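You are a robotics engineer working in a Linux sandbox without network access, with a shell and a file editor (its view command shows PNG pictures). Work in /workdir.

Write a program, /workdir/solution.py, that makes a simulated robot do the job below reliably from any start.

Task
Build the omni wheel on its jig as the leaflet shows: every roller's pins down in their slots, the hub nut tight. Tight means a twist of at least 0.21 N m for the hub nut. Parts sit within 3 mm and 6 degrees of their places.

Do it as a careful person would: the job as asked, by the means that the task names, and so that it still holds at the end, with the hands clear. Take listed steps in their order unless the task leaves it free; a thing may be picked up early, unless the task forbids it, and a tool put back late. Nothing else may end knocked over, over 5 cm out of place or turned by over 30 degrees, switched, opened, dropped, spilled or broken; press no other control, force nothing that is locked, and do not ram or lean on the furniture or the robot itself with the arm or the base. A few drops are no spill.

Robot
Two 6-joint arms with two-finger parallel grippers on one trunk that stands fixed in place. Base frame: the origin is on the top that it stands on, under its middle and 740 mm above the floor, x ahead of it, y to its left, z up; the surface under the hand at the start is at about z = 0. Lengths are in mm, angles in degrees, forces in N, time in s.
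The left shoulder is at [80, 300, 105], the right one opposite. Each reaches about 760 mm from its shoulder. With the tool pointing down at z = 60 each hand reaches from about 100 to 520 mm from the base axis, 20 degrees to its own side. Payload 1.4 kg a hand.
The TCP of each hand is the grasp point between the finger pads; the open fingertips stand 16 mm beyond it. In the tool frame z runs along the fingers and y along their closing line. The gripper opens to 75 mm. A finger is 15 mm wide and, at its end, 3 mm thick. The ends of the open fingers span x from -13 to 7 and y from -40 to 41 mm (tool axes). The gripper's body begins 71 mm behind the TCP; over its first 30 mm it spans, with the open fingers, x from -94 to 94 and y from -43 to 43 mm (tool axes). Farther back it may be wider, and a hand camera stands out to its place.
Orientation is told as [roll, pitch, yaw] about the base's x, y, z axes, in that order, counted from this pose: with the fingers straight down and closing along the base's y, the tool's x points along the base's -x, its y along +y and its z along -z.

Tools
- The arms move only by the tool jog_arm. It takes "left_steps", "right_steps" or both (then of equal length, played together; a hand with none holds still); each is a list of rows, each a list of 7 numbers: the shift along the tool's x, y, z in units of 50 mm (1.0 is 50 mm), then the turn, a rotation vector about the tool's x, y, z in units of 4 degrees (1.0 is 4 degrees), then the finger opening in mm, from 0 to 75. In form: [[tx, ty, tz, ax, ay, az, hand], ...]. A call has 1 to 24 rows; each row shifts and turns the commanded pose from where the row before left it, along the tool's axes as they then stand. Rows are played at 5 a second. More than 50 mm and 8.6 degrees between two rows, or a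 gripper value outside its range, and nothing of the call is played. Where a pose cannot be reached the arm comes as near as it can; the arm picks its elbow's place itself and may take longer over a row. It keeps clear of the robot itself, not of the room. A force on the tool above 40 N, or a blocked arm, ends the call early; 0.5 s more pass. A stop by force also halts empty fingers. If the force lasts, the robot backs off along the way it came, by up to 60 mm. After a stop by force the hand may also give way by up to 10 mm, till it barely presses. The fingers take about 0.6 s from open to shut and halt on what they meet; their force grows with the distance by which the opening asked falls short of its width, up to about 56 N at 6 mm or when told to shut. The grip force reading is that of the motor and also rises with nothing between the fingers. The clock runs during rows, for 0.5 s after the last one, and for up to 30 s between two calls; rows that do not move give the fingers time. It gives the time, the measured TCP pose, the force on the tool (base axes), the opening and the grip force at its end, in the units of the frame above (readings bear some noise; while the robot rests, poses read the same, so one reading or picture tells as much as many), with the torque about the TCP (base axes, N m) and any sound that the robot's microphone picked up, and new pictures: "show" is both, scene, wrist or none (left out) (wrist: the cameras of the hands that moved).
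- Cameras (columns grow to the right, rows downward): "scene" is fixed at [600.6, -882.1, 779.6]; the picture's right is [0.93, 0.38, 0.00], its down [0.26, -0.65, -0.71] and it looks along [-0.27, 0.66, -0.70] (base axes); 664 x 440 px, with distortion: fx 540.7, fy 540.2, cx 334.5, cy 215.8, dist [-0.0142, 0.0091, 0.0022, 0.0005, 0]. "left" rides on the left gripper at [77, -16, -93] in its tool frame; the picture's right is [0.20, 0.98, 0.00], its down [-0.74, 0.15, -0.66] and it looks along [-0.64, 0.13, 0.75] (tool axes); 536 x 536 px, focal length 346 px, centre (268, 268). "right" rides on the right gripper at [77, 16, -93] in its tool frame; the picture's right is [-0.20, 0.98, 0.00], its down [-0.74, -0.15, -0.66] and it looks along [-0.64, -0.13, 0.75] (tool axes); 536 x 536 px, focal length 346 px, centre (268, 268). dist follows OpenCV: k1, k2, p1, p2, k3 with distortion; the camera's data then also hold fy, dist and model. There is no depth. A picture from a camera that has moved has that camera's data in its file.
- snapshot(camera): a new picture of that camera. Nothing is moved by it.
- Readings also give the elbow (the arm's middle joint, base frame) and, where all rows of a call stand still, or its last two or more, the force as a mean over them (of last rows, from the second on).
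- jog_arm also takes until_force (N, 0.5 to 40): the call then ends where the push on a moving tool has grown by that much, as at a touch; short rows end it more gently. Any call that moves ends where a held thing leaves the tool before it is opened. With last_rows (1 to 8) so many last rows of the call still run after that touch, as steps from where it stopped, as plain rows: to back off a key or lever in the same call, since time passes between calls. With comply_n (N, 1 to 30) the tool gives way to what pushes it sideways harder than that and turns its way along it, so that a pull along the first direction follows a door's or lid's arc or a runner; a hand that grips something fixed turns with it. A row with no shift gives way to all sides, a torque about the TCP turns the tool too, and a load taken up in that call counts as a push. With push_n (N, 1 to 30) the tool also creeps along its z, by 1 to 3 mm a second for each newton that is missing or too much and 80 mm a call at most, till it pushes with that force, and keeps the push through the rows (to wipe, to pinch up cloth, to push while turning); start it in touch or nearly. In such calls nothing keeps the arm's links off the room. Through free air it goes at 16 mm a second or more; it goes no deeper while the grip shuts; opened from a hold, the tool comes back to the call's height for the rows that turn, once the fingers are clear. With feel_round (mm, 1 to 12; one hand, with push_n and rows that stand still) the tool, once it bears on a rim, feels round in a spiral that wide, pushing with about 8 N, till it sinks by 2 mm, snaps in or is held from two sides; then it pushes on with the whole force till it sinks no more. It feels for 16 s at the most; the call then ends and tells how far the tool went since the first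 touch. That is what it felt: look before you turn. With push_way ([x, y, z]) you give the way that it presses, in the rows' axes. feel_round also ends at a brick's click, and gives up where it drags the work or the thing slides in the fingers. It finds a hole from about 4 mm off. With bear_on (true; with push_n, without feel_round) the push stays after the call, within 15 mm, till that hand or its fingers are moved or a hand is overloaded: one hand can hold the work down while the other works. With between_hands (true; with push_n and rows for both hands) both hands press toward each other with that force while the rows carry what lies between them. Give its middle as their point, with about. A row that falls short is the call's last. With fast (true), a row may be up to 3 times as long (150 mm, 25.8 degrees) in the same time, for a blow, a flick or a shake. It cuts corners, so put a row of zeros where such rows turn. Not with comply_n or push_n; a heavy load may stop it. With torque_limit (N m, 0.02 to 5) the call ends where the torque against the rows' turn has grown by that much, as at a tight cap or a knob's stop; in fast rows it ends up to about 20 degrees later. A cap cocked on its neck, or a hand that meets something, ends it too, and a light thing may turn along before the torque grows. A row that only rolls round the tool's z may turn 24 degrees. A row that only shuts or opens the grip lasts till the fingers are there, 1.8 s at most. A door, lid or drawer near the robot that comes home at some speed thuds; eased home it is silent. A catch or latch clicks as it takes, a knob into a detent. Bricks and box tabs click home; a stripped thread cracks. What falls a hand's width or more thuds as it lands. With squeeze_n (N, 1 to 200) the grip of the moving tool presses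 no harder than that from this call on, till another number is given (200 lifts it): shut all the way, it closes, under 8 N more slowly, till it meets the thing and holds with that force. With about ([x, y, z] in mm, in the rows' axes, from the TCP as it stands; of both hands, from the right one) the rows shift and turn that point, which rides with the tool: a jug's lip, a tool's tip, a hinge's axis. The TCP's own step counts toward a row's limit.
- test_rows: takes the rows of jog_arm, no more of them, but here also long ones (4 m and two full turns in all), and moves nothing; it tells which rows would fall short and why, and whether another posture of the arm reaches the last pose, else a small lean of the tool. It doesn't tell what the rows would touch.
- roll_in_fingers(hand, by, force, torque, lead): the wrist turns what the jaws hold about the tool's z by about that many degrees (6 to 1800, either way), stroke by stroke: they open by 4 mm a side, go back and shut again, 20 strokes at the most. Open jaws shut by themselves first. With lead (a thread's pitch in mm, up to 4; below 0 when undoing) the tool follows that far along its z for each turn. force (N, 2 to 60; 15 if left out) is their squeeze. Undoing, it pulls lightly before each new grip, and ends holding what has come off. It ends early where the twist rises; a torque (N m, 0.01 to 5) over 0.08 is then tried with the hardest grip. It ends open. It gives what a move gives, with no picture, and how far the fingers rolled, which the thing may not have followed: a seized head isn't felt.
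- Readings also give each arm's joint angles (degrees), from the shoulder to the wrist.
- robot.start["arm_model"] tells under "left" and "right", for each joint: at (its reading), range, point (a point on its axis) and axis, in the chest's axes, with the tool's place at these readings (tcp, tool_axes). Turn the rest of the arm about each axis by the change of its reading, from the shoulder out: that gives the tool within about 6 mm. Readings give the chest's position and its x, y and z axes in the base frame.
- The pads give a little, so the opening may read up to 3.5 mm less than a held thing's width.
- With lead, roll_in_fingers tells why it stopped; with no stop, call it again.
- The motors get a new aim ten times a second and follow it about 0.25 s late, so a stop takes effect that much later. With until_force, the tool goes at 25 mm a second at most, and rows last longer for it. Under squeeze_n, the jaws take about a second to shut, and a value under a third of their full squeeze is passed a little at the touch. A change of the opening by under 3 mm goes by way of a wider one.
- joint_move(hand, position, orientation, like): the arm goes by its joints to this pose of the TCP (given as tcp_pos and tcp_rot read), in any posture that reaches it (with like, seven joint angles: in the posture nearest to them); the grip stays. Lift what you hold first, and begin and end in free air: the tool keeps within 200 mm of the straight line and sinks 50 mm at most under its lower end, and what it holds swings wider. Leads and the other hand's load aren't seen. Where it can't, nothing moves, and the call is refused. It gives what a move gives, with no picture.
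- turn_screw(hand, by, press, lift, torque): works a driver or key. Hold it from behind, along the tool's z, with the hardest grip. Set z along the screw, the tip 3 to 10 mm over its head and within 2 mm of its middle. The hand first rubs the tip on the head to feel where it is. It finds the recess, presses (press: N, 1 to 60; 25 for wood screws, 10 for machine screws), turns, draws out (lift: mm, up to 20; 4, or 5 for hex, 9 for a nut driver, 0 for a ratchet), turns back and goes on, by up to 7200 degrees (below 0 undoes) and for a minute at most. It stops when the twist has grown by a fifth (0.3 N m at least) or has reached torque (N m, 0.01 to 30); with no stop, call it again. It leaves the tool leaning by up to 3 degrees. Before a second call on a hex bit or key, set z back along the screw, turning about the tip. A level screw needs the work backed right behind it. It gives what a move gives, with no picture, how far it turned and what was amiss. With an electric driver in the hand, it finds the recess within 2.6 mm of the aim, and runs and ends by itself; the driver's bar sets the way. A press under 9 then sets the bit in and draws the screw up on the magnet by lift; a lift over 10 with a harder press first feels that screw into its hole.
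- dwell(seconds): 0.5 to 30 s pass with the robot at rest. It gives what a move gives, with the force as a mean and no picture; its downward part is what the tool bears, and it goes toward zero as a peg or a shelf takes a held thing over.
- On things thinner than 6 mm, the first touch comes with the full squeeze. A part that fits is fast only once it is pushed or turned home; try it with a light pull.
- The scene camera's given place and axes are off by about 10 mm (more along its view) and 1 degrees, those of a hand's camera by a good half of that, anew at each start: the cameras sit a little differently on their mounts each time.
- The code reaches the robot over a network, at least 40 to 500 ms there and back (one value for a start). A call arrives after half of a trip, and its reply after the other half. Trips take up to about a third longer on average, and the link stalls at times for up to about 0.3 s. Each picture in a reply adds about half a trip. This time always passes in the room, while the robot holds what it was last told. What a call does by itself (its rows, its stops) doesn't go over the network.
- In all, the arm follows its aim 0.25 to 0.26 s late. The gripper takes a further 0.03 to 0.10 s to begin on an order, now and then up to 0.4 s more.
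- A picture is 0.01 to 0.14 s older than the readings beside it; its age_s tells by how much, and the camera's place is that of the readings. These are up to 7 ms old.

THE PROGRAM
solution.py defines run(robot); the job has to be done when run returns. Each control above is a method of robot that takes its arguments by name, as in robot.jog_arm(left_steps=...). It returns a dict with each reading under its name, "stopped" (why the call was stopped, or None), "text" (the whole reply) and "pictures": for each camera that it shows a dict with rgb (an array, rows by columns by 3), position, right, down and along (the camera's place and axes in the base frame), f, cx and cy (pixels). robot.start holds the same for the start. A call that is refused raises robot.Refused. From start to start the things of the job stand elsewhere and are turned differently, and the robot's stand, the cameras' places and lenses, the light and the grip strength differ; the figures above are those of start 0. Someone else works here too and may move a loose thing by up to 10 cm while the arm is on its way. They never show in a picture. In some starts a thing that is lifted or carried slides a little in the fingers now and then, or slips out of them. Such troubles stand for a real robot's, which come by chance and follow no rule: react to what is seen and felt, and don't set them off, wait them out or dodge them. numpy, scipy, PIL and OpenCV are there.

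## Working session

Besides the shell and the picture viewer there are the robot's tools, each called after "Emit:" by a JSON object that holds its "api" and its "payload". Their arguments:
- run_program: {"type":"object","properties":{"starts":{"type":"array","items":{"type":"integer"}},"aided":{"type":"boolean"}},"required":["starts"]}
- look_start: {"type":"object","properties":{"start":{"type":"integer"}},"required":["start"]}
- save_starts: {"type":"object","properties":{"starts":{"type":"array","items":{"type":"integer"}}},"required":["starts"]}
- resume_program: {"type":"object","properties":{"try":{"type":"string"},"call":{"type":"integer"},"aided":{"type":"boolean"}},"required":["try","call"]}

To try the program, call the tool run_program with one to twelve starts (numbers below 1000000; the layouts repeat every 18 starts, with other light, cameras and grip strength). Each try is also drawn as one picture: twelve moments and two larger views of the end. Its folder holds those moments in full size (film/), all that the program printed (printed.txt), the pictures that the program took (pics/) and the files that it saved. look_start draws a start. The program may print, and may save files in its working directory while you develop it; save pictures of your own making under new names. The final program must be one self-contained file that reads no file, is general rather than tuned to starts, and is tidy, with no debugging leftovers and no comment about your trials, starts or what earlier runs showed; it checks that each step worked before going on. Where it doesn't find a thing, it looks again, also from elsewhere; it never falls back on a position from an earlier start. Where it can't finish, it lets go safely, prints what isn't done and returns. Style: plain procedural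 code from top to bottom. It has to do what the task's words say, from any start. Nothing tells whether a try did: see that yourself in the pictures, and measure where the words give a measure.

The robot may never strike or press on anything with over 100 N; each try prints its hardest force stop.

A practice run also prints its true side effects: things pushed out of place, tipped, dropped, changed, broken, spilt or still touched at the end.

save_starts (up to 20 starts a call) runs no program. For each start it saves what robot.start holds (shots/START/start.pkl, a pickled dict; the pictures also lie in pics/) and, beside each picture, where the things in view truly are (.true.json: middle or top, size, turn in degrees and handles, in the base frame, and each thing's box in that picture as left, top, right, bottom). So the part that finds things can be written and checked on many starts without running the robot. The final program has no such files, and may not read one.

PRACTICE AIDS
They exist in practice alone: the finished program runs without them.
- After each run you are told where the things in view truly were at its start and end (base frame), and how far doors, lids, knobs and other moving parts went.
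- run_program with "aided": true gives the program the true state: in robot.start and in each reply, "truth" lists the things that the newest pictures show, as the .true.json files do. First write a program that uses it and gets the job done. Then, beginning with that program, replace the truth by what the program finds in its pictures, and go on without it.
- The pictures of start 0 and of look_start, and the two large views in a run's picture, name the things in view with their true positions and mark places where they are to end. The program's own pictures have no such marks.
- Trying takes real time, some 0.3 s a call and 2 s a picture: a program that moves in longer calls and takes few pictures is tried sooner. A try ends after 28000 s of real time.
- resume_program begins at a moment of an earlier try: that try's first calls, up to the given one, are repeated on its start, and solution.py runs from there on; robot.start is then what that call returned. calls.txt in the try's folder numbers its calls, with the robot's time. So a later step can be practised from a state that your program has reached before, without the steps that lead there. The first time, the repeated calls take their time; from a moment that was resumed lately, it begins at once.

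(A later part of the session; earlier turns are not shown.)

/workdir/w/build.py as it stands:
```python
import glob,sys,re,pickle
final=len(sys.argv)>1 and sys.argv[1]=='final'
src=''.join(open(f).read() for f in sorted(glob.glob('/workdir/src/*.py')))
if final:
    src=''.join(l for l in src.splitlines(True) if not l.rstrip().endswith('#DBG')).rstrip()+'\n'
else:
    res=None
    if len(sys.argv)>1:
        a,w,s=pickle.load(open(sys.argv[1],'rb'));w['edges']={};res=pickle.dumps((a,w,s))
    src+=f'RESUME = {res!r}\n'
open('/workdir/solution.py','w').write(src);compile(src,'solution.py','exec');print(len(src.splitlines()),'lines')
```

Emit:
{"api": "run_program", "payload": {"starts": [112,113,114,115,116,117,118,119,120,121,122,123]}}

```text
start 112: the program ran to its end; ended at 1115 s after 541 calls; force stops 0; side effects: none; picture: runs/039_start112/film.png
truly, at the start (base frame, mm): middle spoke plate middle [533.0, 236.0, 16.0], turned -132.0 degrees; cover plate middle [385.0, -28.0, 10.0], turned 135.0 degrees; roller middle [465.0, 409.0, 16.0], turned -121.0 degrees; roller middle [441.0, 369.0, 16.0], turned -121.0 degrees; roller middle [418.0, 330.0, 16.0], turned -121.0 degrees; roller middle [394.0, 290.0, 16.0], turned -121.0 degrees; roller middle [371.0, 251.0, 16.0], turned -121.0 degrees; roller middle [288.0, 53.0, 16.0], turned -130.0 degrees; roller middle [258.0, 18.0, 16.0], turned -130.0 degrees; roller middle [228.0, -17.0, 16.0], turned -130.0 degrees; roller middle [199.0, -52.0, 16.0], turned -130.0 degrees; roller middle [169.0, -88.0, 16.0], turned -130.0 degrees; hub nut middle [162.0, -191.0, 8.0], turned -25.0 degrees; roller holder middle [418.0, 330.0, 9.0], turned -121.0 degrees; wheel hub middle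 [383.0, 114.0, 72.0], turned -135.0 degrees; leaflet middle [541.0, -153.0, 133.0], turned -131.0 degrees
truly, at the end (base frame, mm): middle spoke plate middle [382.0, 113.0, 70.0], turned -138.0 degrees; cover plate middle [380.0, 114.0, 88.0], turned 150.0 degrees; roller middle [371.0, 65.0, 75.0], turned -102.0 degrees; roller middle [431.0, 118.0, 51.0], turned -175.0 degrees; roller middle [393.0, 161.0, 51.0], turned -102.0 degrees; roller middle [424.0, 89.0, 75.0], turned -30.0 degrees; roller middle [333.0, 108.0, 75.0], turned -174.0 degrees; roller middle [401.0, 68.0, 51.0], turned -67.0 degrees; roller middle [418.0, 146.0, 75.0], turned -138.0 degrees; roller middle [340.0, 138.0, 51.0], turned 149.0 degrees; roller middle [345.0, 81.0, 51.0], turned 41.0 degrees; roller middle [362.0, 158.0, 75.0], turned -66.0 degrees; hub nut middle [382.0, 113.0, 105.0], turned -30.0 degrees; roller holder middle [419.0, 330.0, 9.0], turned -121.0 degrees; leaflet middle [541.0, -153.0, 133.0], turned -131.0 degrees; roller holder middle [229.0, -17.0, 9.0], turned -130.0 degrees
The wheel is built; the nut took a twist of 0.48 N m.

start 113: the program ran to its end; ended at 1008 s after 500 calls; force stops 0; side effects: none; picture: runs/039_start113/film.png
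truly, at the start (base frame, mm): middle spoke plate middle [729.0, 2.0, 16.0], turned 104.0 degrees; cover plate middle [202.0, -130.0, 10.0], turned 166.0 degrees; roller middle [606.0, 126.0, 16.0], turned 174.0 degrees; roller middle [560.0, 131.0, 16.0], turned 174.0 degrees; roller middle [514.0, 136.0, 16.0], turned 174.0 degrees; roller middle [469.0, 141.0, 16.0], turned 174.0 degrees; roller middle [423.0, 147.0, 16.0], turned 174.0 degrees; roller middle [297.0, 15.0, 16.0], turned -173.0 degrees; roller middle [252.0, 9.0, 16.0], turned -173.0 degrees; roller middle [206.0, 3.0, 16.0], turned -173.0 degrees; roller middle [160.0, -2.0, 16.0], turned -173.0 degrees; roller middle [115.0, -8.0, 16.0], turned -173.0 degrees; hub nut middle [65.0, 81.0, 8.0], turned 48.0 degrees; leaflet middle [355.0, -348.0, 133.0], turned -173.0 degrees; wheel hub middle [401.0, -40.0, 72.0], turned 180.0 degrees; roller holder middle [514.0, 136.0, 9.0], turned 174.0 degrees
truly, at the end (base frame, mm): middle spoke plate middle [297.0, 150.0, 16.0], turned 107.0 degrees; cover plate middle [202.0, -130.0, 10.0], turned 166.0 degrees; roller middle [606.0, 126.0, 16.0], turned 174.0 degrees; roller middle [561.0, 131.0, 16.0], turned 174.0 degrees; roller middle [515.0, 136.0, 16.0], turned 174.0 degrees; roller middle [385.0, 6.0, 51.0], turned -73.0 degrees; roller middle [351.0, -40.0, 51.0], turned 179.0 degrees; roller middle [298.0, 15.0, 16.0], turned -173.0 degrees; roller middle [384.0, -86.0, 51.0], turned 71.0 degrees; roller middle [207.0, 3.0, 16.0], turned -173.0 degrees; roller middle [439.0, -12.0, 51.0], turned 35.0 degrees; roller middle [439.0, -70.0, 51.0], turned 143.0 degrees; hub nut middle [65.0, 81.0, 8.0], turned 48.0 degrees; leaflet middle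 [355.0, -348.0, 133.0], turned -173.0 degrees; wheel hub middle [401.0, -40.0, 72.0], turned 179.0 degrees; roller holder middle [207.0, 3.0, 9.0], turned -173.0 degrees
Not finished: the middle plate does not go down. Still to mount: 5 rollers and both plates; the nut is not tight.

start 114: the program ran to its end; ended at 936 s after 508 calls; force stops 0; side effects: none; picture: runs/039_start114/film.png
truly, at the start (base frame, mm): middle spoke plate middle [291.0, 9.0, 16.0], turned -48.0 degrees; cover plate middle [553.0, -262.0, 10.0], turned 21.0 degrees; roller middle [101.0, -12.0, 16.0], turned -38.0 degrees; roller middle [137.0, -40.0, 16.0], turned -38.0 degrees; roller middle [173.0, -68.0, 16.0], turned -38.0 degrees; roller middle [210.0, -96.0, 16.0], turned -38.0 degrees; roller middle [246.0, -124.0, 16.0], turned -38.0 degrees; roller middle [301.0, -306.0, 16.0], turned -36.0 degrees; roller middle [339.0, -332.0, 16.0], turned -36.0 degrees; roller middle [376.0, -359.0, 16.0], turned -36.0 degrees; roller middle [413.0, -386.0, 16.0], turned -36.0 degrees; roller middle [451.0, -413.0, 16.0], turned -36.0 degrees; hub nut middle [458.0, -501.0, 8.0], turned 125.0 degrees; wheel hub middle [381.0, -183.0, 72.0], turned -45.0 degrees; roller holder middle [376.0, -359.0, 9.0], turned -36.0 degrees; roller holder middle [173.0, -68.0, 9.0], turned -38.0 degrees
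truly, at the end (base frame, mm): middle spoke plate middle [382.0, -184.0, 70.0], turned -120.0 degrees; cover plate middle [383.0, -183.0, 88.0], turned 24.0 degrees; roller middle [427.0, -164.0, 51.0], turned -156.0 degrees; roller middle [429.0, -193.0, 75.0], turned 168.0 degrees; roller middle [387.0, -232.0, 75.0], turned -84.0 degrees; roller middle [406.0, -141.0, 75.0], turned -120.0 degrees; roller middle [349.0, -147.0, 75.0], turned -48.0 degrees; roller middle [414.0, -220.0, 51.0], turned -48.0 degrees; roller middle [357.0, -226.0, 51.0], turned -120.0 degrees; roller middle [377.0, -135.0, 51.0], turned -84.0 degrees; roller middle [337.0, -204.0, 75.0], turned -156.0 degrees; hub nut middle [382.0, -184.0, 105.0], turned 127.0 degrees; roller holder middle [377.0, -360.0, 9.0], turned -36.0 degrees; leaflet middle [579.0, 47.0, 133.0], turned -45.0 degrees; roller holder middle [175.0, -69.0, 9.0], turned -38.0 degrees; wheel hub middle [381.0, -183.0, 72.0], turned -48.0 degrees
The wheel is built; the nut took a twist of 0.47 N m.

start 115: the program ran to its end; ended at 946 s after 494 calls; force stops 0; side effects: none; picture: runs/039_start115/film.png
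truly, at the start (base frame, mm): middle spoke plate middle [549.0, 195.0, 16.0], turned -116.0 degrees; cover plate middle [280.0, -105.0, 10.0], turned -159.0 degrees; roller middle [421.0, 345.0, 16.0], turned -138.0 degrees; roller middle [387.0, 314.0, 16.0], turned -138.0 degrees; roller middle [353.0, 283.0, 16.0], turned -138.0 degrees; roller middle [319.0, 252.0, 16.0], turned -138.0 degrees; roller middle [285.0, 221.0, 16.0], turned -138.0 degrees; roller middle [242.0, 52.0, 16.0], turned -146.0 degrees; roller middle [204.0, 26.0, 16.0], turned -146.0 degrees; roller middle [166.0, 0.0, 16.0], turned -146.0 degrees; roller middle [128.0, -26.0, 16.0], turned -146.0 degrees; roller middle [90.0, -52.0, 16.0], turned -146.0 degrees; hub nut middle [6.0, -103.0, 8.0], turned 21.0 degrees; roller holder middle [353.0, 283.0, 9.0], turned -138.0 degrees; wheel hub middle [383.0, 114.0, 72.0], turned -135.0 degrees; leaflet middle [526.0, -152.0, 133.0], turned -134.0 degrees
truly, at the end (base frame, mm): middle spoke plate middle [382.0, 113.0, 70.0], turned -137.0 degrees; cover plate middle [381.0, 112.0, 88.0], turned -137.0 degrees; roller middle [339.0, 137.0, 51.0], turned 151.0 degrees; roller middle [392.0, 161.0, 51.0], turned -101.0 degrees; roller middle [424.0, 89.0, 75.0], turned -29.0 degrees; roller middle [346.0, 80.0, 51.0], turned -137.0 degrees; roller middle [418.0, 146.0, 75.0], turned -137.0 degrees; roller middle [430.0, 119.0, 51.0], turned -173.0 degrees; roller middle [402.0, 68.0, 51.0], turned -65.0 degrees; roller middle [372.0, 65.0, 75.0], turned -102.0 degrees; roller middle [334.0, 107.0, 75.0], turned -173.0 degrees; roller middle [362.0, 157.0, 75.0], turned -65.0 degrees; hub nut middle [382.0, 113.0, 105.0], turned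 3.0 degrees; roller holder middle [352.0, 284.0, 9.0], turned -138.0 degrees; leaflet middle [526.0, -152.0, 133.0], turned -134.0 degrees; roller holder middle [167.0, 1.0, 9.0], turned -146.0 degrees
The wheel is built; the nut took a twist of 0.58 N m.

start 116: the program ran to its end; ended at 1065 s after 511 calls; force stops 0; side effects: none; picture: runs/039_start116/film.png
truly, at the start (base frame, mm): middle spoke plate middle [288.0, -33.0, 16.0], turned 55.0 degrees; cover plate middle [527.0, -196.0, 10.0], turned 144.0 degrees; roller middle [117.0, -51.0, 16.0], turned -75.0 degrees; roller middle [129.0, -96.0, 16.0], turned -75.0 degrees; roller middle [141.0, -140.0, 16.0], turned -75.0 degrees; roller middle [153.0, -185.0, 16.0], turned -75.0 degrees; roller middle [166.0, -229.0, 16.0], turned -75.0 degrees; roller middle [447.0, -304.0, 16.0], turned -40.0 degrees; roller middle [483.0, -333.0, 16.0], turned -40.0 degrees; roller middle [518.0, -362.0, 16.0], turned -40.0 degrees; roller middle [554.0, -392.0, 16.0], turned -40.0 degrees; roller middle [589.0, -421.0, 16.0], turned -40.0 degrees; hub nut middle [344.0, -316.0, 8.0], turned 124.0 degrees; wheel hub middle [381.0, -183.0, 72.0], turned -45.0 degrees; roller holder middle [518.0, -362.0, 9.0], turned -40.0 degrees; roller holder middle [141.0, -140.0, 9.0], turned -75.0 degrees
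truly, at the end (base frame, mm): middle spoke plate middle [382.0, -184.0, 70.0], turned 25.0 degrees; cover plate middle [382.0, -185.0, 88.0], turned -47.0 degrees; roller middle [405.0, -141.0, 75.0], turned -119.0 degrees; roller middle [358.0, -227.0, 51.0], turned -120.0 degrees; roller middle [415.0, -220.0, 51.0], turned -47.0 degrees; roller middle [337.0, -204.0, 75.0], turned 25.0 degrees; roller middle [426.0, -164.0, 51.0], turned -156.0 degrees; roller middle [348.0, -148.0, 75.0], turned -47.0 degrees; roller middle [387.0, -232.0, 75.0], turned -83.0 degrees; roller middle [430.0, -193.0, 75.0], turned -11.0 degrees; hub nut middle [382.0, -184.0, 105.0], turned 40.0 degrees; roller holder middle [142.0, -142.0, 9.0], turned -75.0 degrees; wheel hub middle [381.0, -183.0, 72.0], turned -47.0 degrees; leaflet middle [625.0, -1.0, 133.0], turned -43.0 degrees
The wheel is built; the nut took a twist of 0.46 N m.

start 117: the program ran to its end; ended at 946 s after 500 calls; force stops 0; side effects: none; picture: runs/039_start117/film.png
truly, at the start (base frame, mm): middle spoke plate middle [224.0, -14.0, 16.0], turned 70.0 degrees; cover plate middle [485.0, -267.0, 10.0], turned -45.0 degrees; roller middle [29.0, -96.0, 16.0], turned -36.0 degrees; roller middle [66.0, -123.0, 16.0], turned -36.0 degrees; roller middle [104.0, -151.0, 16.0], turned -36.0 degrees; roller middle [141.0, -178.0, 16.0], turned -36.0 degrees; roller middle [178.0, -205.0, 16.0], turned -36.0 degrees; roller middle [317.0, -327.0, 16.0], turned -35.0 degrees; roller middle [355.0, -353.0, 16.0], turned -35.0 degrees; roller middle [393.0, -379.0, 16.0], turned -35.0 degrees; roller middle [431.0, -405.0, 16.0], turned -35.0 degrees; roller middle [468.0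, -431.0, 16.0], turned -35.0 degrees; hub nut middle [568.0, -393.0, 8.0], turned 131.0 degrees; roller holder middle [393.0, -379.0, 9.0], turned -35.0 degrees; wheel hub middle [345.0, -147.0, 72.0], turned -45.0 degrees; roller holder middle [104.0, -151.0, 9.0], turned -36.0 degrees
truly, at the end (base frame, mm): middle spoke plate middle [347.0, -149.0, 70.0], turned 25.0 degrees; cover plate middle [348.0, -150.0, 88.0], turned -47.0 degrees; roller middle [395.0, -159.0, 75.0], turned -11.0 degrees; roller middle [323.0, -191.0, 51.0], turned -119.0 degrees; roller middle [298.0, -139.0, 51.0], turned -11.0 degrees; roller middle [302.0, -170.0, 75.0], turned 25.0 degrees; roller middle [370.0, -106.0, 75.0], turned 61.0 degrees; roller middle [352.0, -198.0, 75.0], turned -83.0 degrees; roller middle [313.0, -113.0, 75.0], turned -47.0 degrees; roller middle [391.0, -128.0, 51.0], turned 25.0 degrees; roller middle [341.0, -100.0, 51.0], turned -83.0 degrees; roller middle [379.0, -185.0, 51.0], turned -47.0 degrees; hub nut middle [346.0, -149.0, 105.0], turned 126.0 degrees; roller holder middle [392.0, -379.0, 9.0], turned -35.0 degrees; wheel hub middle [346.0, -148.0, 72.0], turned -47.0 degrees; roller holder middle [105.0, -151.0, 9.0], turned -36.0 degrees
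The wheel is built; the nut took a twist of 0.48 N m.

start 118: the program ran to its end; ended at 1006 s after 505 calls; force stops 0; side effects: none; picture: runs/039_start118/film.png
truly, at the start (base frame, mm): middle spoke plate middle [553.0, 268.0, 16.0], turned -124.0 degrees; cover plate middle [312.0, -81.0, 10.0], turned -72.0 degrees; roller middle [431.0, 323.0, 16.0], turned -161.0 degrees; roller middle [387.0, 308.0, 16.0], turned -161.0 degrees; roller middle [344.0, 293.0, 16.0], turned -161.0 degrees; roller middle [300.0, 277.0, 16.0], turned -161.0 degrees; roller middle [257.0, 262.0, 16.0], turned -161.0 degrees; roller middle [249.0, 66.0, 16.0], turned -148.0 degrees; roller middle [210.0, 42.0, 16.0], turned -148.0 degrees; roller middle [170.0, 18.0, 16.0], turned -148.0 degrees; roller middle [131.0, -6.0, 16.0], turned -148.0 degrees; roller middle [92.0, -30.0, 16.0], turned -148.0 degrees; hub nut middle [185.0, -212.0, 8.0], turned 151.0 degrees; roller holder middle [344.0, 293.0, 9.0], turned -161.0 degrees; wheel hub middle [383.0, 114.0, 72.0], turned -135.0 degrees; leaflet middle [569.0, -120.0, 133.0], turned -139.0 degrees
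truly, at the end (base frame, mm): middle spoke plate middle [382.0, 113.0, 70.0], turned -137.0 degrees; cover plate middle [382.0, 112.0, 88.0], turned -65.0 degrees; roller middle [361.0, 157.0, 75.0], turned -65.0 degrees; roller middle [402.0, 68.0, 51.0], turned -65.0 degrees; roller middle [345.0, 80.0, 51.0], turned -137.0 degrees; roller middle [392.0, 161.0, 51.0], turned -102.0 degrees; roller middle [430.0, 119.0, 51.0], turned -174.0 degrees; roller middle [339.0, 137.0, 51.0], turned 150.0 degrees; roller middle [417.0, 146.0, 75.0], turned -137.0 degrees; roller middle [372.0, 65.0, 75.0], turned -101.0 degrees; roller middle [333.0, 107.0, 75.0], turned -173.0 degrees; roller middle [424.0, 89.0, 75.0], turned -29.0 degrees; hub nut middle [382.0, 113.0, 105.0], turned 157.0 degrees; roller holder middle [344.0, 293.0, 9.0], turned -161.0 degrees; leaflet middle [569.0, -120.0, 133.0], turned -139.0 degrees; roller holder middle [171.0, 17.0, 9.0], turned -149.0 degrees
The wheel is built; the nut took a twist of 0.57 N m.

start 119: the program ran to its end; ended at 946 s after 514 calls; force stops 0; side effects: none; picture: runs/039_start119/film.png
truly, at the start (base frame, mm): middle spoke plate middle [317.0, 79.0, 16.0], turned -59.0 degrees; cover plate middle [549.0, -252.0, 10.0], turned -8.0 degrees; roller middle [88.0, 39.0, 16.0], turned -44.0 degrees; roller middle [121.0, 7.0, 16.0], turned -44.0 degrees; roller middle [154.0, -25.0, 16.0], turned -44.0 degrees; roller middle [187.0, -57.0, 16.0], turned -44.0 degrees; roller middle [220.0, -89.0, 16.0], turned -44.0 degrees; roller middle [364.0, -275.0, 16.0], turned -44.0 degrees; roller middle [397.0, -306.0, 16.0], turned -44.0 degrees; roller middle [430.0, -338.0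, 16.0], turned -44.0 degrees; roller middle [464.0, -370.0, 16.0], turned -44.0 degrees; roller middle [497.0, -401.0, 16.0], turned -44.0 degrees; hub nut middle [500.0, -62.0, 8.0], turned -52.0 degrees; roller holder middle [430.0, -338.0, 9.0], turned -44.0 degrees; wheel hub middle [381.0, -112.0, 72.0], turned -45.0 degrees; roller holder middle [154.0, -25.0, 9.0], turned -44.0 degrees
truly, at the end (base frame, mm): middle spoke plate middle [382.0, -113.0, 70.0], turned -122.0 degrees; cover plate middle [383.0, -112.0, 88.0], turned 22.0 degrees; roller middle [429.0, -125.0, 75.0], turned -14.0 degrees; roller middle [407.0, -72.0, 75.0], turned 58.0 degrees; roller middle [378.0, -65.0, 51.0], turned -85.0 degrees; roller middle [334.0, -102.0, 51.0], turned -13.0 degrees; roller middle [385.0, -162.0, 75.0], turned -86.0 degrees; roller middle [337.0, -132.0, 75.0], turned 22.0 degrees; roller middle [351.0, -76.0, 75.0], turned -50.0 degrees; roller middle [427.0, -95.0, 51.0], turned 23.0 degrees; roller middle [414.0, -151.0, 51.0], turned -49.0 degrees; roller middle [356.0, -155.0, 51.0], turned -122.0 degrees; hub nut middle [382.0, -113.0, 105.0], turned -23.0 degrees; roller holder middle [154.0, -25.0, 9.0], turned -44.0 degrees; wheel hub middle [381.0, -112.0, 72.0], turned -49.0 degrees; leaflet middle [628.0, 63.0, 133.0], turned -41.0 degrees
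The wheel is built; the nut took a twist of 0.47 N m.

start 120: the program ran to its end; ended at 1025 s after 554 calls; force stops 0; side effects: none; picture: runs/039_start120/film.png
truly, at the start (base frame, mm): middle spoke plate middle [302.0, 20.0, 16.0], turned -59.0 degrees; cover plate middle [642.0, -339.0, 10.0], turned 173.0 degrees; roller middle [170.0, -79.0, 16.0], turned -82.0 degrees; roller middle [176.0, -124.0, 16.0], turned -82.0 degrees; roller middle [183.0, -170.0, 16.0], turned -82.0 degrees; roller middle [189.0, -215.0, 16.0], turned -82.0 degrees; roller middle [195.0, -261.0, 16.0], turned -82.0 degrees; roller middle [362.0, -276.0, 16.0], turned -54.0 degrees; roller middle [389.0, -314.0, 16.0], turned -54.0 degrees; roller middle [416.0, -351.0, 16.0], turned -54.0 degrees; roller middle [443.0, -388.0, 16.0], turned -54.0 degrees; roller middle [470.0, -426.0, 16.0], turned -54.0 degrees; hub nut middle [519.0, -172.0, 8.0], turned -35.0 degrees; roller holder middle [416.0, -351.0, 9.0], turned -54.0 degrees; wheel hub middle [416.0, -147.0, 72.0], turned -45.0 degrees; roller holder middle [183.0, -170.0, 9.0], turned -82.0 degrees
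truly, at the end (base frame, mm): middle spoke plate middle [417.0, -149.0, 70.0], turned -122.0 degrees; cover plate middle [417.0, -150.0, 88.0], turned -122.0 degrees; roller middle [386.0, -111.0, 75.0], turned -50.0 degrees; roller middle [443.0, -107.0, 75.0], turned -122.0 degrees; roller middle [372.0, -167.0, 75.0], turned -158.0 degrees; roller middle [465.0, -160.0, 75.0], turned 166.0 degrees; roller middle [449.0, -186.0, 51.0], turned -49.0 degrees; roller middle [392.0, -190.0, 51.0], turned -121.0 degrees; roller middle [421.0, -197.0, 75.0], turned -86.0 degrees; hub nut middle [417.0, -148.0, 105.0], turned -129.0 degrees; roller holder middle [417.0, -353.0, 9.0], turned -54.0 degrees; leaflet middle [560.0, 116.0, 133.0], turned -50.0 degrees; roller holder middle [184.0, -170.0, 9.0], turned -82.0 degrees
The wheel is built; the nut took a twist of 0.49 N m.

start 121: the program ran to its end; ended at 1178 s after 504 calls; force stops 0; side effects: none; picture: runs/039_start121/film.png
truly, at the start (base frame, mm): middle spoke plate middle [370.0, 41.0, 16.0], turned -19.0 degrees; cover plate middle [616.0, -197.0, 10.0], turned -47.0 degrees; roller middle [166.0, 28.0, 16.0], turned -50.0 degrees; roller middle [195.0, -7.0, 16.0], turned -50.0 degrees; roller middle [225.0, -42.0, 16.0], turned -50.0 degrees; roller middle [254.0, -77.0, 16.0], turned -50.0 degrees; roller middle [284.0, -113.0, 16.0], turned -50.0 degrees; roller middle [507.0, -280.0, 16.0], turned -46.0 degrees; roller middle [538.0, -313.0, 16.0], turned -46.0 degrees; roller middle [570.0, -346.0, 16.0], turned -46.0 degrees; roller middle [602.0, -380.0, 16.0], turned -46.0 degrees; roller middle [634.0, -413.0, 16.0], turned -46.0 degrees; hub nut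 middle [461.0, -373.0, 8.0], turned 43.0 degrees; wheel hub middle [416.0, -147.0, 72.0], turned -45.0 degrees; roller holder middle [570.0, -346.0, 9.0], turned -46.0 degrees; roller holder middle [225.0, -42.0, 9.0], turned -50.0 degrees
truly, at the end (base frame, mm): middle spoke plate middle [417.0, -149.0, 70.0], turned -49.0 degrees; cover plate middle [418.0, -150.0, 88.0], turned -49.0 degrees; roller middle [462.0, -129.0, 51.0], turned -157.0 degrees; roller middle [413.0, -100.0, 51.0], turned -85.0 degrees; roller middle [392.0, -191.0, 51.0], turned -121.0 degrees; roller middle [370.0, -138.0, 51.0], turned -13.0 degrees; roller middle [373.0, -168.0, 75.0], turned 23.0 degrees; roller middle [385.0, -112.0, 75.0], turned -49.0 degrees; roller middle [443.0, -107.0, 75.0], turned -121.0 degrees; roller middle [465.0, -160.0, 75.0], turned -13.0 degrees; roller middle [422.0, -197.0, 75.0], turned -85.0 degrees; hub nut middle [417.0, -149.0, 105.0], turned 25.0 degrees; roller holder middle [225.0, -43.0, 9.0], turned -50.0 degrees; leaflet middle [602.0, 100.0, 133.0], turned -42.0 degrees; wheel hub middle [416.0, -147.0, 72.0], turned -49.0 degrees
The wheel is built; the nut took a twist of 0.52 N m.

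start 122: the program ran to its end; ended at 953 s after 512 calls; force stops 0; side effects: none; picture: runs/039_start122/film.png
truly, at the start (base frame, mm): middle spoke plate middle [257.0, -5.0, 16.0], turned -32.0 degrees; cover plate middle [566.0, -294.0, 10.0], turned -54.0 degrees; roller middle [82.0, -70.0, 16.0], turned -38.0 degrees; roller middle [118.0, -99.0, 16.0], turned -38.0 degrees; roller middle [154.0, -127.0, 16.0], turned -38.0 degrees; roller middle [190.0, -155.0, 16.0], turned -38.0 degrees; roller middle [226.0, -184.0, 16.0], turned -38.0 degrees; roller middle [386.0, -321.0, 16.0], turned -40.0 degrees; roller middle [421.0, -351.0, 16.0], turned -40.0 degrees; roller middle [457.0, -380.0, 16.0], turned -40.0 degrees; roller middle [492.0, -410.0, 16.0], turned -40.0 degrees; roller middle [527.0, -439.0, 16.0], turned -40.0 degrees; hub nut middle [212.0, -404.0, 8.0], turned 154.0 degrees; roller holder middle [456.0, -380.0, 9.0], turned -40.0 degrees; wheel hub middle [345.0, -218.0, 72.0], turned -45.0 degrees; roller holder middle [154.0, -127.0, 9.0], turned -38.0 degrees
truly, at the end (base frame, mm): middle spoke plate middle [346.0, -219.0, 70.0], turned -49.0 degrees; cover plate middle [347.0, -220.0, 88.0], turned -49.0 degrees; roller middle [372.0, -178.0, 75.0], turned -121.0 degrees; roller middle [314.0, -182.0, 75.0], turned -50.0 degrees; roller middle [301.0, -238.0, 75.0], turned 23.0 degrees; roller middle [350.0, -269.0, 75.0], turned -85.0 degrees; roller middle [394.0, -231.0, 75.0], turned -13.0 degrees; roller middle [391.0, -200.0, 51.0], turned -157.0 degrees; roller middle [342.0, -171.0, 51.0], turned -85.0 degrees; roller middle [299.0, -208.0, 51.0], turned -13.0 degrees; roller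 middle [378.0, -256.0, 51.0], turned -49.0 degrees; roller middle [322.0, -261.0, 51.0], turned 59.0 degrees; hub nut middle [346.0, -219.0, 105.0], turned -6.0 degrees; roller holder middle [155.0, -128.0, 9.0], turned -38.0 degrees; wheel hub middle [346.0, -218.0, 72.0], turned -49.0 degrees
The wheel is built; the nut took a twist of 0.46 N m.

start 123: the program ran to its end; ended at 653 s after 384 calls; force stops 0; side effects: none; picture: runs/039_start123/film.png
truly, at the start (base frame, mm): middle spoke plate middle [232.0, 141.0, 16.0], turned 35.0 degrees; cover plate middle [481.0, 142.0, 10.0], turned 95.0 degrees; roller middle [199.0, -67.0, 16.0], turned -22.0 degrees; roller middle [241.0, -84.0, 16.0], turned -22.0 degrees; roller middle [284.0, -101.0, 16.0], turned -22.0 degrees; roller middle [327.0, -119.0, 16.0], turned -22.0 degrees; roller middle [369.0, -136.0, 16.0], turned -22.0 degrees; roller middle [467.0, -136.0, 16.0], turned 11.0 degrees; roller middle [512.0, -127.0, 16.0], turned 11.0 degrees; roller middle [557.0, -119.0, 16.0], turned 11.0 degrees; roller middle [603.0, -110.0, 16.0], turned 11.0 degrees; roller middle [648.0, -101.0, 16.0], turned 11.0 degrees; hub nut middle [742.0, 240.0, 8.0], turned -52.0 degrees; leaflet middle [400.0, 355.0, 133.0], turned -3.0 degrees; wheel hub middle [399.0, 40.0, 72.0], turned 0.0 degrees; roller holder middle [284.0, -101.0, 9.0], turned -22.0 degrees
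truly, at the end (base frame, mm): middle spoke plate middle [401.0, 40.0, 70.0], turned -1.0 degrees; cover plate middle [401.0, 41.0, 88.0], turned 70.0 degrees; roller middle [449.0, 39.0, 51.0], turned -1.0 degrees; roller middle [387.0, 87.0, 75.0], turned 107.0 degrees; roller middle [415.0, -7.0, 51.0], turned -74.0 degrees; roller middle [440.0, 10.0, 75.0], turned -38.0 degrees; roller middle [352.0, 41.0, 75.0], turned 179.0 degrees; roller middle [384.0, -6.0, 75.0], turned -109.0 degrees; roller middle [441.0, 68.0, 75.0], turned 35.0 degrees; hub nut middle [742.0, 240.0, 8.0], turned -52.0 degrees; leaflet middle [400.0, 355.0, 133.0], turned -3.0 degrees; roller holder middle [286.0, -102.0, 9.0], turned -22.0 degrees; wheel hub middle [399.0, 40.0, 72.0], turned -1.0 degrees; roller holder middle [554.0, -119.0, 9.0], turned 11.0 degrees
Not finished: the nut is out of reach. Still to mount: 0 rollers and no plate; the nut is not tight.
```

```bash
cd /workdir; ls runs/039_start113 runs/039_start113/pics | head -20; ls runs/039_start113/pics | wc -l; tail -5 runs/039_start123/calls.txt; ls runs/039_start123/pics | tail -8; cat runs/039_start113/pics/$(ls runs/039_start113/pics | grep json | tail -1) | head -30
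```

```text
runs/039_start113:
calls.txt
film
film.png
pics
printed.txt
solution.py

runs/039_start113/pics:
000_left.json
000_left.png
000_right.json
000_right.png
000_scene.json
000_scene.png
007_scene.json
007_scene.png
010_right.json
010_right.png
012_right.json
354
380 629.4 s jog_arm
381 629.5 s snapshot
382 635.4 s jog_arm
383 635.5 s snapshot
384 653.2 s jog_arm
420_left.json
420_left.png
422_left.json
422_left.png
425_left.json
425_left.png
427_left.json
427_left.png
{"position": [363.5, 4.7, 245.9], "right": [0.9773, 0.1576, 0.1419], "down": [0.0409, -0.7967, 0.603], "along": [0.208, -0.5834, -0.7851], "f": 345.6, "cx": 268.0, "cy": 268.0, "age_s": 0.018}
```

View /workdir/runs/039_start113/film.png

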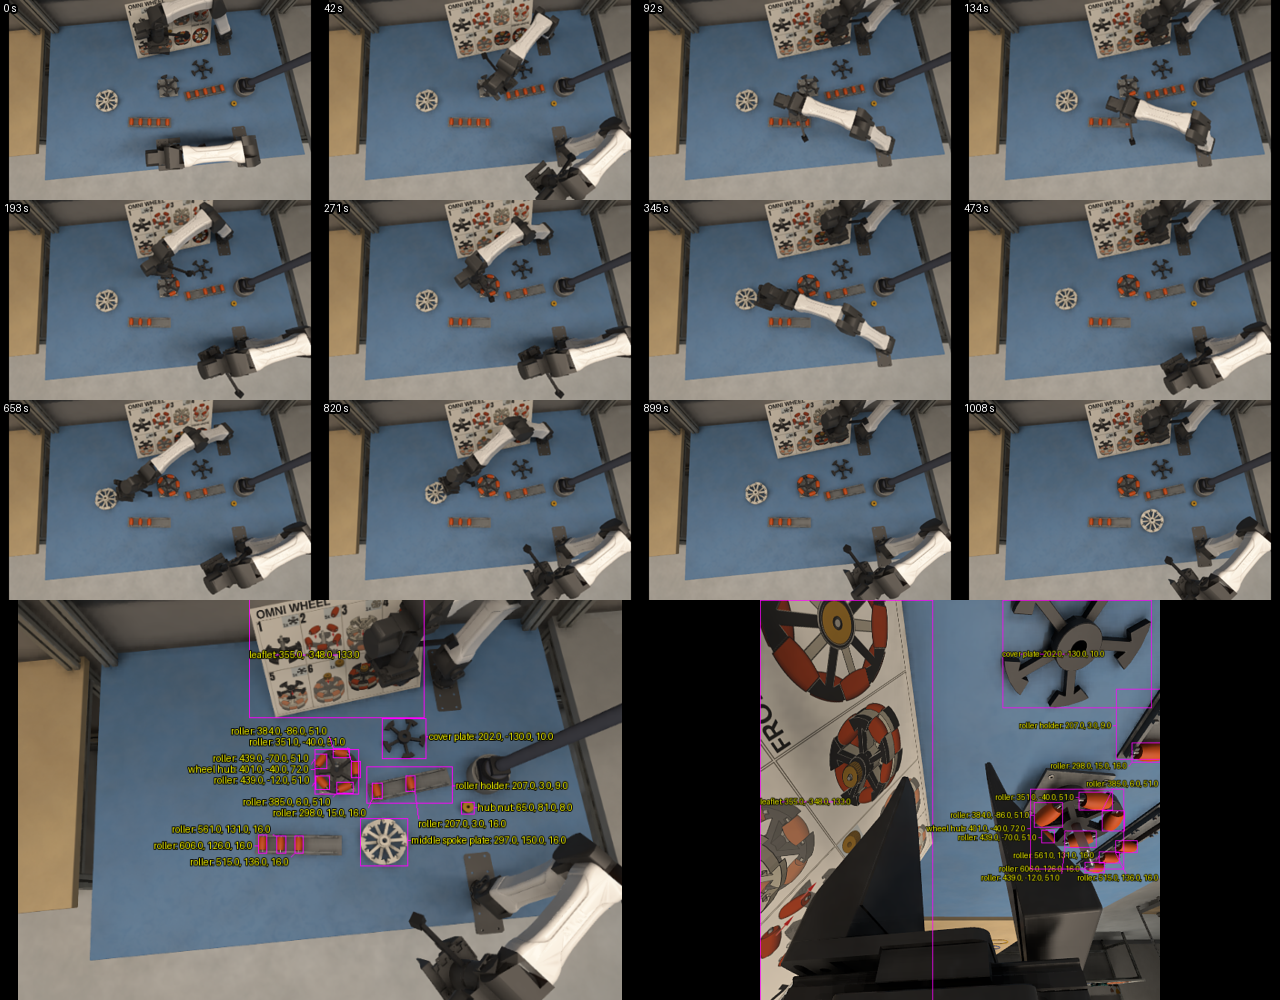

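```bash
cd /workdir; cp solution.py w/final_039.py; python3 w/build.py
```

```text
2239 lines
```

Emit:
{"api": "run_program", "payload": {"starts": [113,123]}}

```text
start 113: the program ran to its end; ended at 762 s after 378 calls; force stops 0; side effects: none; picture: runs/040_start113/film.png
truly, at the start (base frame, mm): middle spoke plate middle [729.0, 2.0, 16.0], turned 104.0 degrees; cover plate middle [202.0, -130.0, 10.0], turned 166.0 degrees; roller middle [606.0, 126.0, 16.0], turned 174.0 degrees; roller middle [560.0, 131.0, 16.0], turned 174.0 degrees; roller middle [514.0, 136.0, 16.0], turned 174.0 degrees; roller middle [469.0, 141.0, 16.0], turned 174.0 degrees; roller middle [423.0, 147.0, 16.0], turned 174.0 degrees; roller middle [297.0, 15.0, 16.0], turned -173.0 degrees; roller middle [252.0, 9.0, 16.0], turned -173.0 degrees; roller middle [206.0, 3.0, 16.0], turned -173.0 degrees; roller middle [160.0, -2.0, 16.0], turned -173.0 degrees; roller middle [115.0, -8.0, 16.0], turned -173.0 degrees; hub nut middle [65.0, 81.0, 8.0], turned 48.0 degrees; leaflet middle [355.0, -348.0, 133.0], turned -173.0 degrees; wheel hub middle [401.0, -40.0, 72.0], turned 180.0 degrees; roller holder middle [514.0, 136.0, 9.0], turned 174.0 degrees
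truly, at the end (base frame, mm): middle spoke plate middle [745.0, 21.0, 16.0], turned 148.0 degrees; cover plate middle [202.0, -130.0, 10.0], turned 166.0 degrees; roller middle [606.0, 126.0, 16.0], turned 174.0 degrees; roller middle [560.0, 131.0, 16.0], turned 174.0 degrees; roller middle [515.0, 136.0, 16.0], turned 174.0 degrees; roller middle [385.0, 7.0, 51.0], turned -73.0 degrees; roller middle [351.0, -40.0, 51.0], turned 179.0 degrees; roller middle [384.0, -86.0, 51.0], turned 72.0 degrees; roller middle [252.0, 9.0, 16.0], turned -173.0 degrees; roller middle [440.0, -11.0, 51.0], turned 36.0 degrees; roller middle [439.0, -69.0, 51.0], turned 143.0 degrees; roller middle [115.0, -9.0, 16.0], turned -173.0 degrees; hub nut middle [65.0, 81.0, 8.0], turned 48.0 degrees; leaflet middle [355.0, -348.0, 133.0], turned -173.0 degrees; wheel hub middle [401.0, -40.0, 72.0], turned 180.0 degrees; roller holder middle [206.0, 3.0, 9.0], turned -173.0 degrees
Not finished: the middle plate is out of reach. Still to mount: 5 rollers and both plates; the nut is not tight.

start 123: the program ran to its end; ended at 641 s after 384 calls; force stops 0; side effects: none; picture: runs/040_start123/film.png
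truly, at the start (base frame, mm): middle spoke plate middle [232.0, 141.0, 16.0], turned 35.0 degrees; cover plate middle [481.0, 142.0, 10.0], turned 95.0 degrees; roller middle [199.0, -67.0, 16.0], turned -22.0 degrees; roller middle [241.0, -84.0, 16.0], turned -22.0 degrees; roller middle [284.0, -101.0, 16.0], turned -22.0 degrees; roller middle [327.0, -119.0, 16.0], turned -22.0 degrees; roller middle [369.0, -136.0, 16.0], turned -22.0 degrees; roller middle [467.0, -136.0, 16.0], turned 11.0 degrees; roller middle [512.0, -127.0, 16.0], turned 11.0 degrees; roller middle [557.0, -119.0, 16.0], turned 11.0 degrees; roller middle [603.0, -110.0, 16.0], turned 11.0 degrees; roller middle [648.0, -101.0, 16.0], turned 11.0 degrees; hub nut middle [742.0, 240.0, 8.0], turned -52.0 degrees; leaflet middle [400.0, 355.0, 133.0], turned -3.0 degrees; wheel hub middle [399.0, 40.0, 72.0], turned 0.0 degrees; roller holder middle [284.0, -101.0, 9.0], turned -22.0 degrees
truly, at the end (base frame, mm): middle spoke plate middle [400.0, 40.0, 70.0], turned 143.0 degrees; cover plate middle [400.0, 41.0, 88.0], turned 71.0 degrees; roller middle [385.0, 86.0, 75.0], turned 107.0 degrees; roller middle [449.0, 39.0, 51.0], turned -1.0 degrees; roller middle [414.0, -7.0, 51.0], turned -73.0 degrees; roller middle [438.0, 10.0, 75.0], turned -37.0 degrees; roller middle [383.0, -7.0, 75.0], turned 71.0 degrees; roller middle [350.0, 40.0, 75.0], turned -1.0 degrees; roller middle [440.0, 68.0, 75.0], turned 35.0 degrees; hub nut middle [742.0, 240.0, 8.0], turned -52.0 degrees; leaflet middle [400.0, 355.0, 133.0], turned -3.0 degrees; roller holder middle [285.0, -102.0, 9.0], turned -22.0 degrees; wheel hub middle [398.0, 40.0, 72.0], turned -1.0 degrees; roller holder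 middle [555.0, -119.0, 9.0], turned 11.0 degrees
Not finished: the nut is out of reach. Still to mount: 0 rollers and no plate; the nut is not tight.
```

```bash
cd /workdir; wc -l src/*.py; grep -n "CHECKPOINT\|TROUBLE\|FELL\|pull\|STOP\|take" runs/040_start113/log.txt | cut -c1-260 | tail -60
```

```text
   217 src/a_base.py
   224 src/b_space.py
   387 src/c_see.py
   180 src/d_move.py
   402 src/e_look.py
   209 src/f_plan.py
   577 src/g_job.py
    42 src/z_dbg.py
  2238 total
325: 589.2 c303 p121 FELL SHORT
341: 600.3 c308 p123 CHECKPOINT middle cpu 68
343: 600.3 c308 p123 pulls 0 999
344: 600.3 c308 p123 pulls 11 113.43
348: 613.3 c313 p125 take middle [  1.2  -7.8 -46.2  -0.5  -0.6  -0.5] at [745.6  22.4   2.6] [ 0.0 -0.0  1.0]
349: 615.8 c315 p126 take middle [ -5.3  -0.7 -22.7  -0.3  -0.5  -0.1] at [746.0  23.1   2.2] [ 0.0 -0.0  1.0]
350: 615.8 c315 p126 take settled [-12.8  -6.9  18.2   0.3  -0.4   0.4] [23.6 75.0 15.7 36.7 -1.9 -1.3]
351: 615.8 c315 p126 FELL SHORT
353: 618.4 c316 p126 CHECKPOINT middle cpu 69
355: 618.4 c316 p126 pulls 0 999
356: 618.4 c316 p126 pulls 2 118.00
360: 631.1 c321 p128 take middle [  1.4   2.0 -43.8   1.2   0.5   0.7] at [746.3  19.4  -0.4] [-0.0 -0.0  1.0]
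361: 633.5 c323 p129 take middle [  5.2   2.3 -19.1  -0.1  -0.7  -0.5] at [748.9  14.2   6.6] [-0.0 -0.0  1.0]
362: 633.5 c323 p129 take settled [-16.5   7.8   7.8  -0.5  -0.6   0.4] [-22.5  61.2  44.5  21.7  -3.8  -3.3]
363: 633.5 c323 p129 FELL SHORT
365: 635.9 c324 p129 CHECKPOINT middle cpu 71
367: 635.9 c324 p129 pulls 0 999
368: 635.9 c324 p129 pulls 0 999
369: 635.9 c324 p129 pulls 31 81.38
373: 649.8 c329 p131 take middle [  4.7 -10.2 -45.6  -0.4  -0.0  -0.4] at [746.3  21.9   2.0] [ 0.0 -0.0  1.0]
374: 651.8 c331 p132 take middle [  9.1  -9.5 -33.7   0.0   0.1   0.1] at [744.8  24.4   3.8] [ 0.0 -0.0  1.0]
375: 651.8 c331 p132 take settled [-24.3 -22.4  14.7   0.0   0.2  -0.1] [22.8 66.5 31.5 32.2 -2.4 -1.9]
376: 651.8 c331 p132 FELL SHORT
378: 654.2 c332 p132 CHECKPOINT middle cpu 72
380: 654.2 c332 p132 pulls 0 999
381: 654.2 c332 p132 pulls 2 110.59
385: 666.9 c337 p134 take middle [ -4.2   4.3 -51.4   0.9  -0.4   0.3] at [745.1  19.6  -0.7] [-0.0 -0.0  1.0]
386: 669.3 c339 p135 take middle [ -4.3   2.0 -24.6   0.0  -0.6  -0.2] at [745.7  16.3  -0.2] [-0.0 -0.0  1.0]
387: 671.3 c340 p135 take settled [-7.6  5.1 15.1 -0.5 -0.8  0.2] [-22.4  63.3  40.5  23.3  -3.9  -3.3]
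388: 671.3 c340 p135 FELL SHORT
390: 673.5 c341 p135 CHECKPOINT middle cpu 73
392: 673.5 c341 p135 pulls 0 999
393: 673.5 c341 p135 pulls 9 120.28
397: 686.4 c346 p137 take middle [  3.6  -5.7 -44.9  -0.4   0.2  -0.3] at [745.8  22.1   2.5] [ 0.0 -0.0  1.0]
398: 688.8 c348 p138 take: not where it was
400: 688.8 c348 p138 CHECKPOINT middle cpu 75
404: 699.3 c351 p139 pulls 0 999
405: 699.3 c351 p139 pulls 14 86.89
408: 708.7 c354 p140 take middle [  6.3  -4.8 -48.2  -0.4   0.4  -0.3] at [745.4  23.4   2.4] [ 0.0 -0.0  1.0]
409: 711.3 c356 p141 take middle [  1.4   0.6 -18.1   0.0  -0.2   0.2] at [745.4  24.2   3.3] [ 0.0 -0.0  1.0]
410: 711.3 c356 p141 take settled [-13.8  -6.1  10.1   0.2  -0.1  -0.1] [23.8 73.4 20.4 34.0 -1.7 -1.1]
411: 711.3 c356 p141 FELL SHORT
413: 713.8 c357 p141 CHECKPOINT middle cpu 77
415: 713.8 c357 p141 pulls 0 999
416: 713.8 c357 p141 pulls 2 112.37
420: 726.7 c362 p143 take middle [  0.1   3.5 -46.7   0.7  -0.0   0.2] at [745.4  19.7  -0.0] [-0.0 -0.0  1.0]
421: 729.1 c364 p144 take middle [ -5.7   1.6 -24.0   0.1  -0.6  -0.1] at [745.9  16.6  -0.3] [-0.0 -0.0  1.0]
422: 731.1 c365 p144 take settled [-6.0  2.6 17.3 -0.7 -1.3 -0.0] [-22.5  63.8  39.6  23.3  -3.8  -3.2]
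423: 731.1 c365 p144 FELL SHORT
425: 733.3 c366 p144 CHECKPOINT middle cpu 79
427: 733.3 c366 p144 pulls 0 999
428: 733.3 c366 p144 pulls 9 140.93
432: 746.2 c371 p146 take middle [  2.1  -7.0 -45.8  -0.6  -0.1  -0.5] at [745.7  22.8   3.2] [ 0.0 -0.0  1.0]
433: 748.4 c373 p147 take: not where it was
449: 758.7 c377 p149 CHECKPOINT middle cpu 81
451: 758.7 c377 p149 pulls 0 999
452: 758.7 c377 p149 pulls 0 999
453: 758.7 c377 p149 pulls 0 999
454: 758.7 c377 p149 TROUBLE Traceback (most recent call last):
473: 761.9 c378 p149 CHECKPOINT end cpu 81
```

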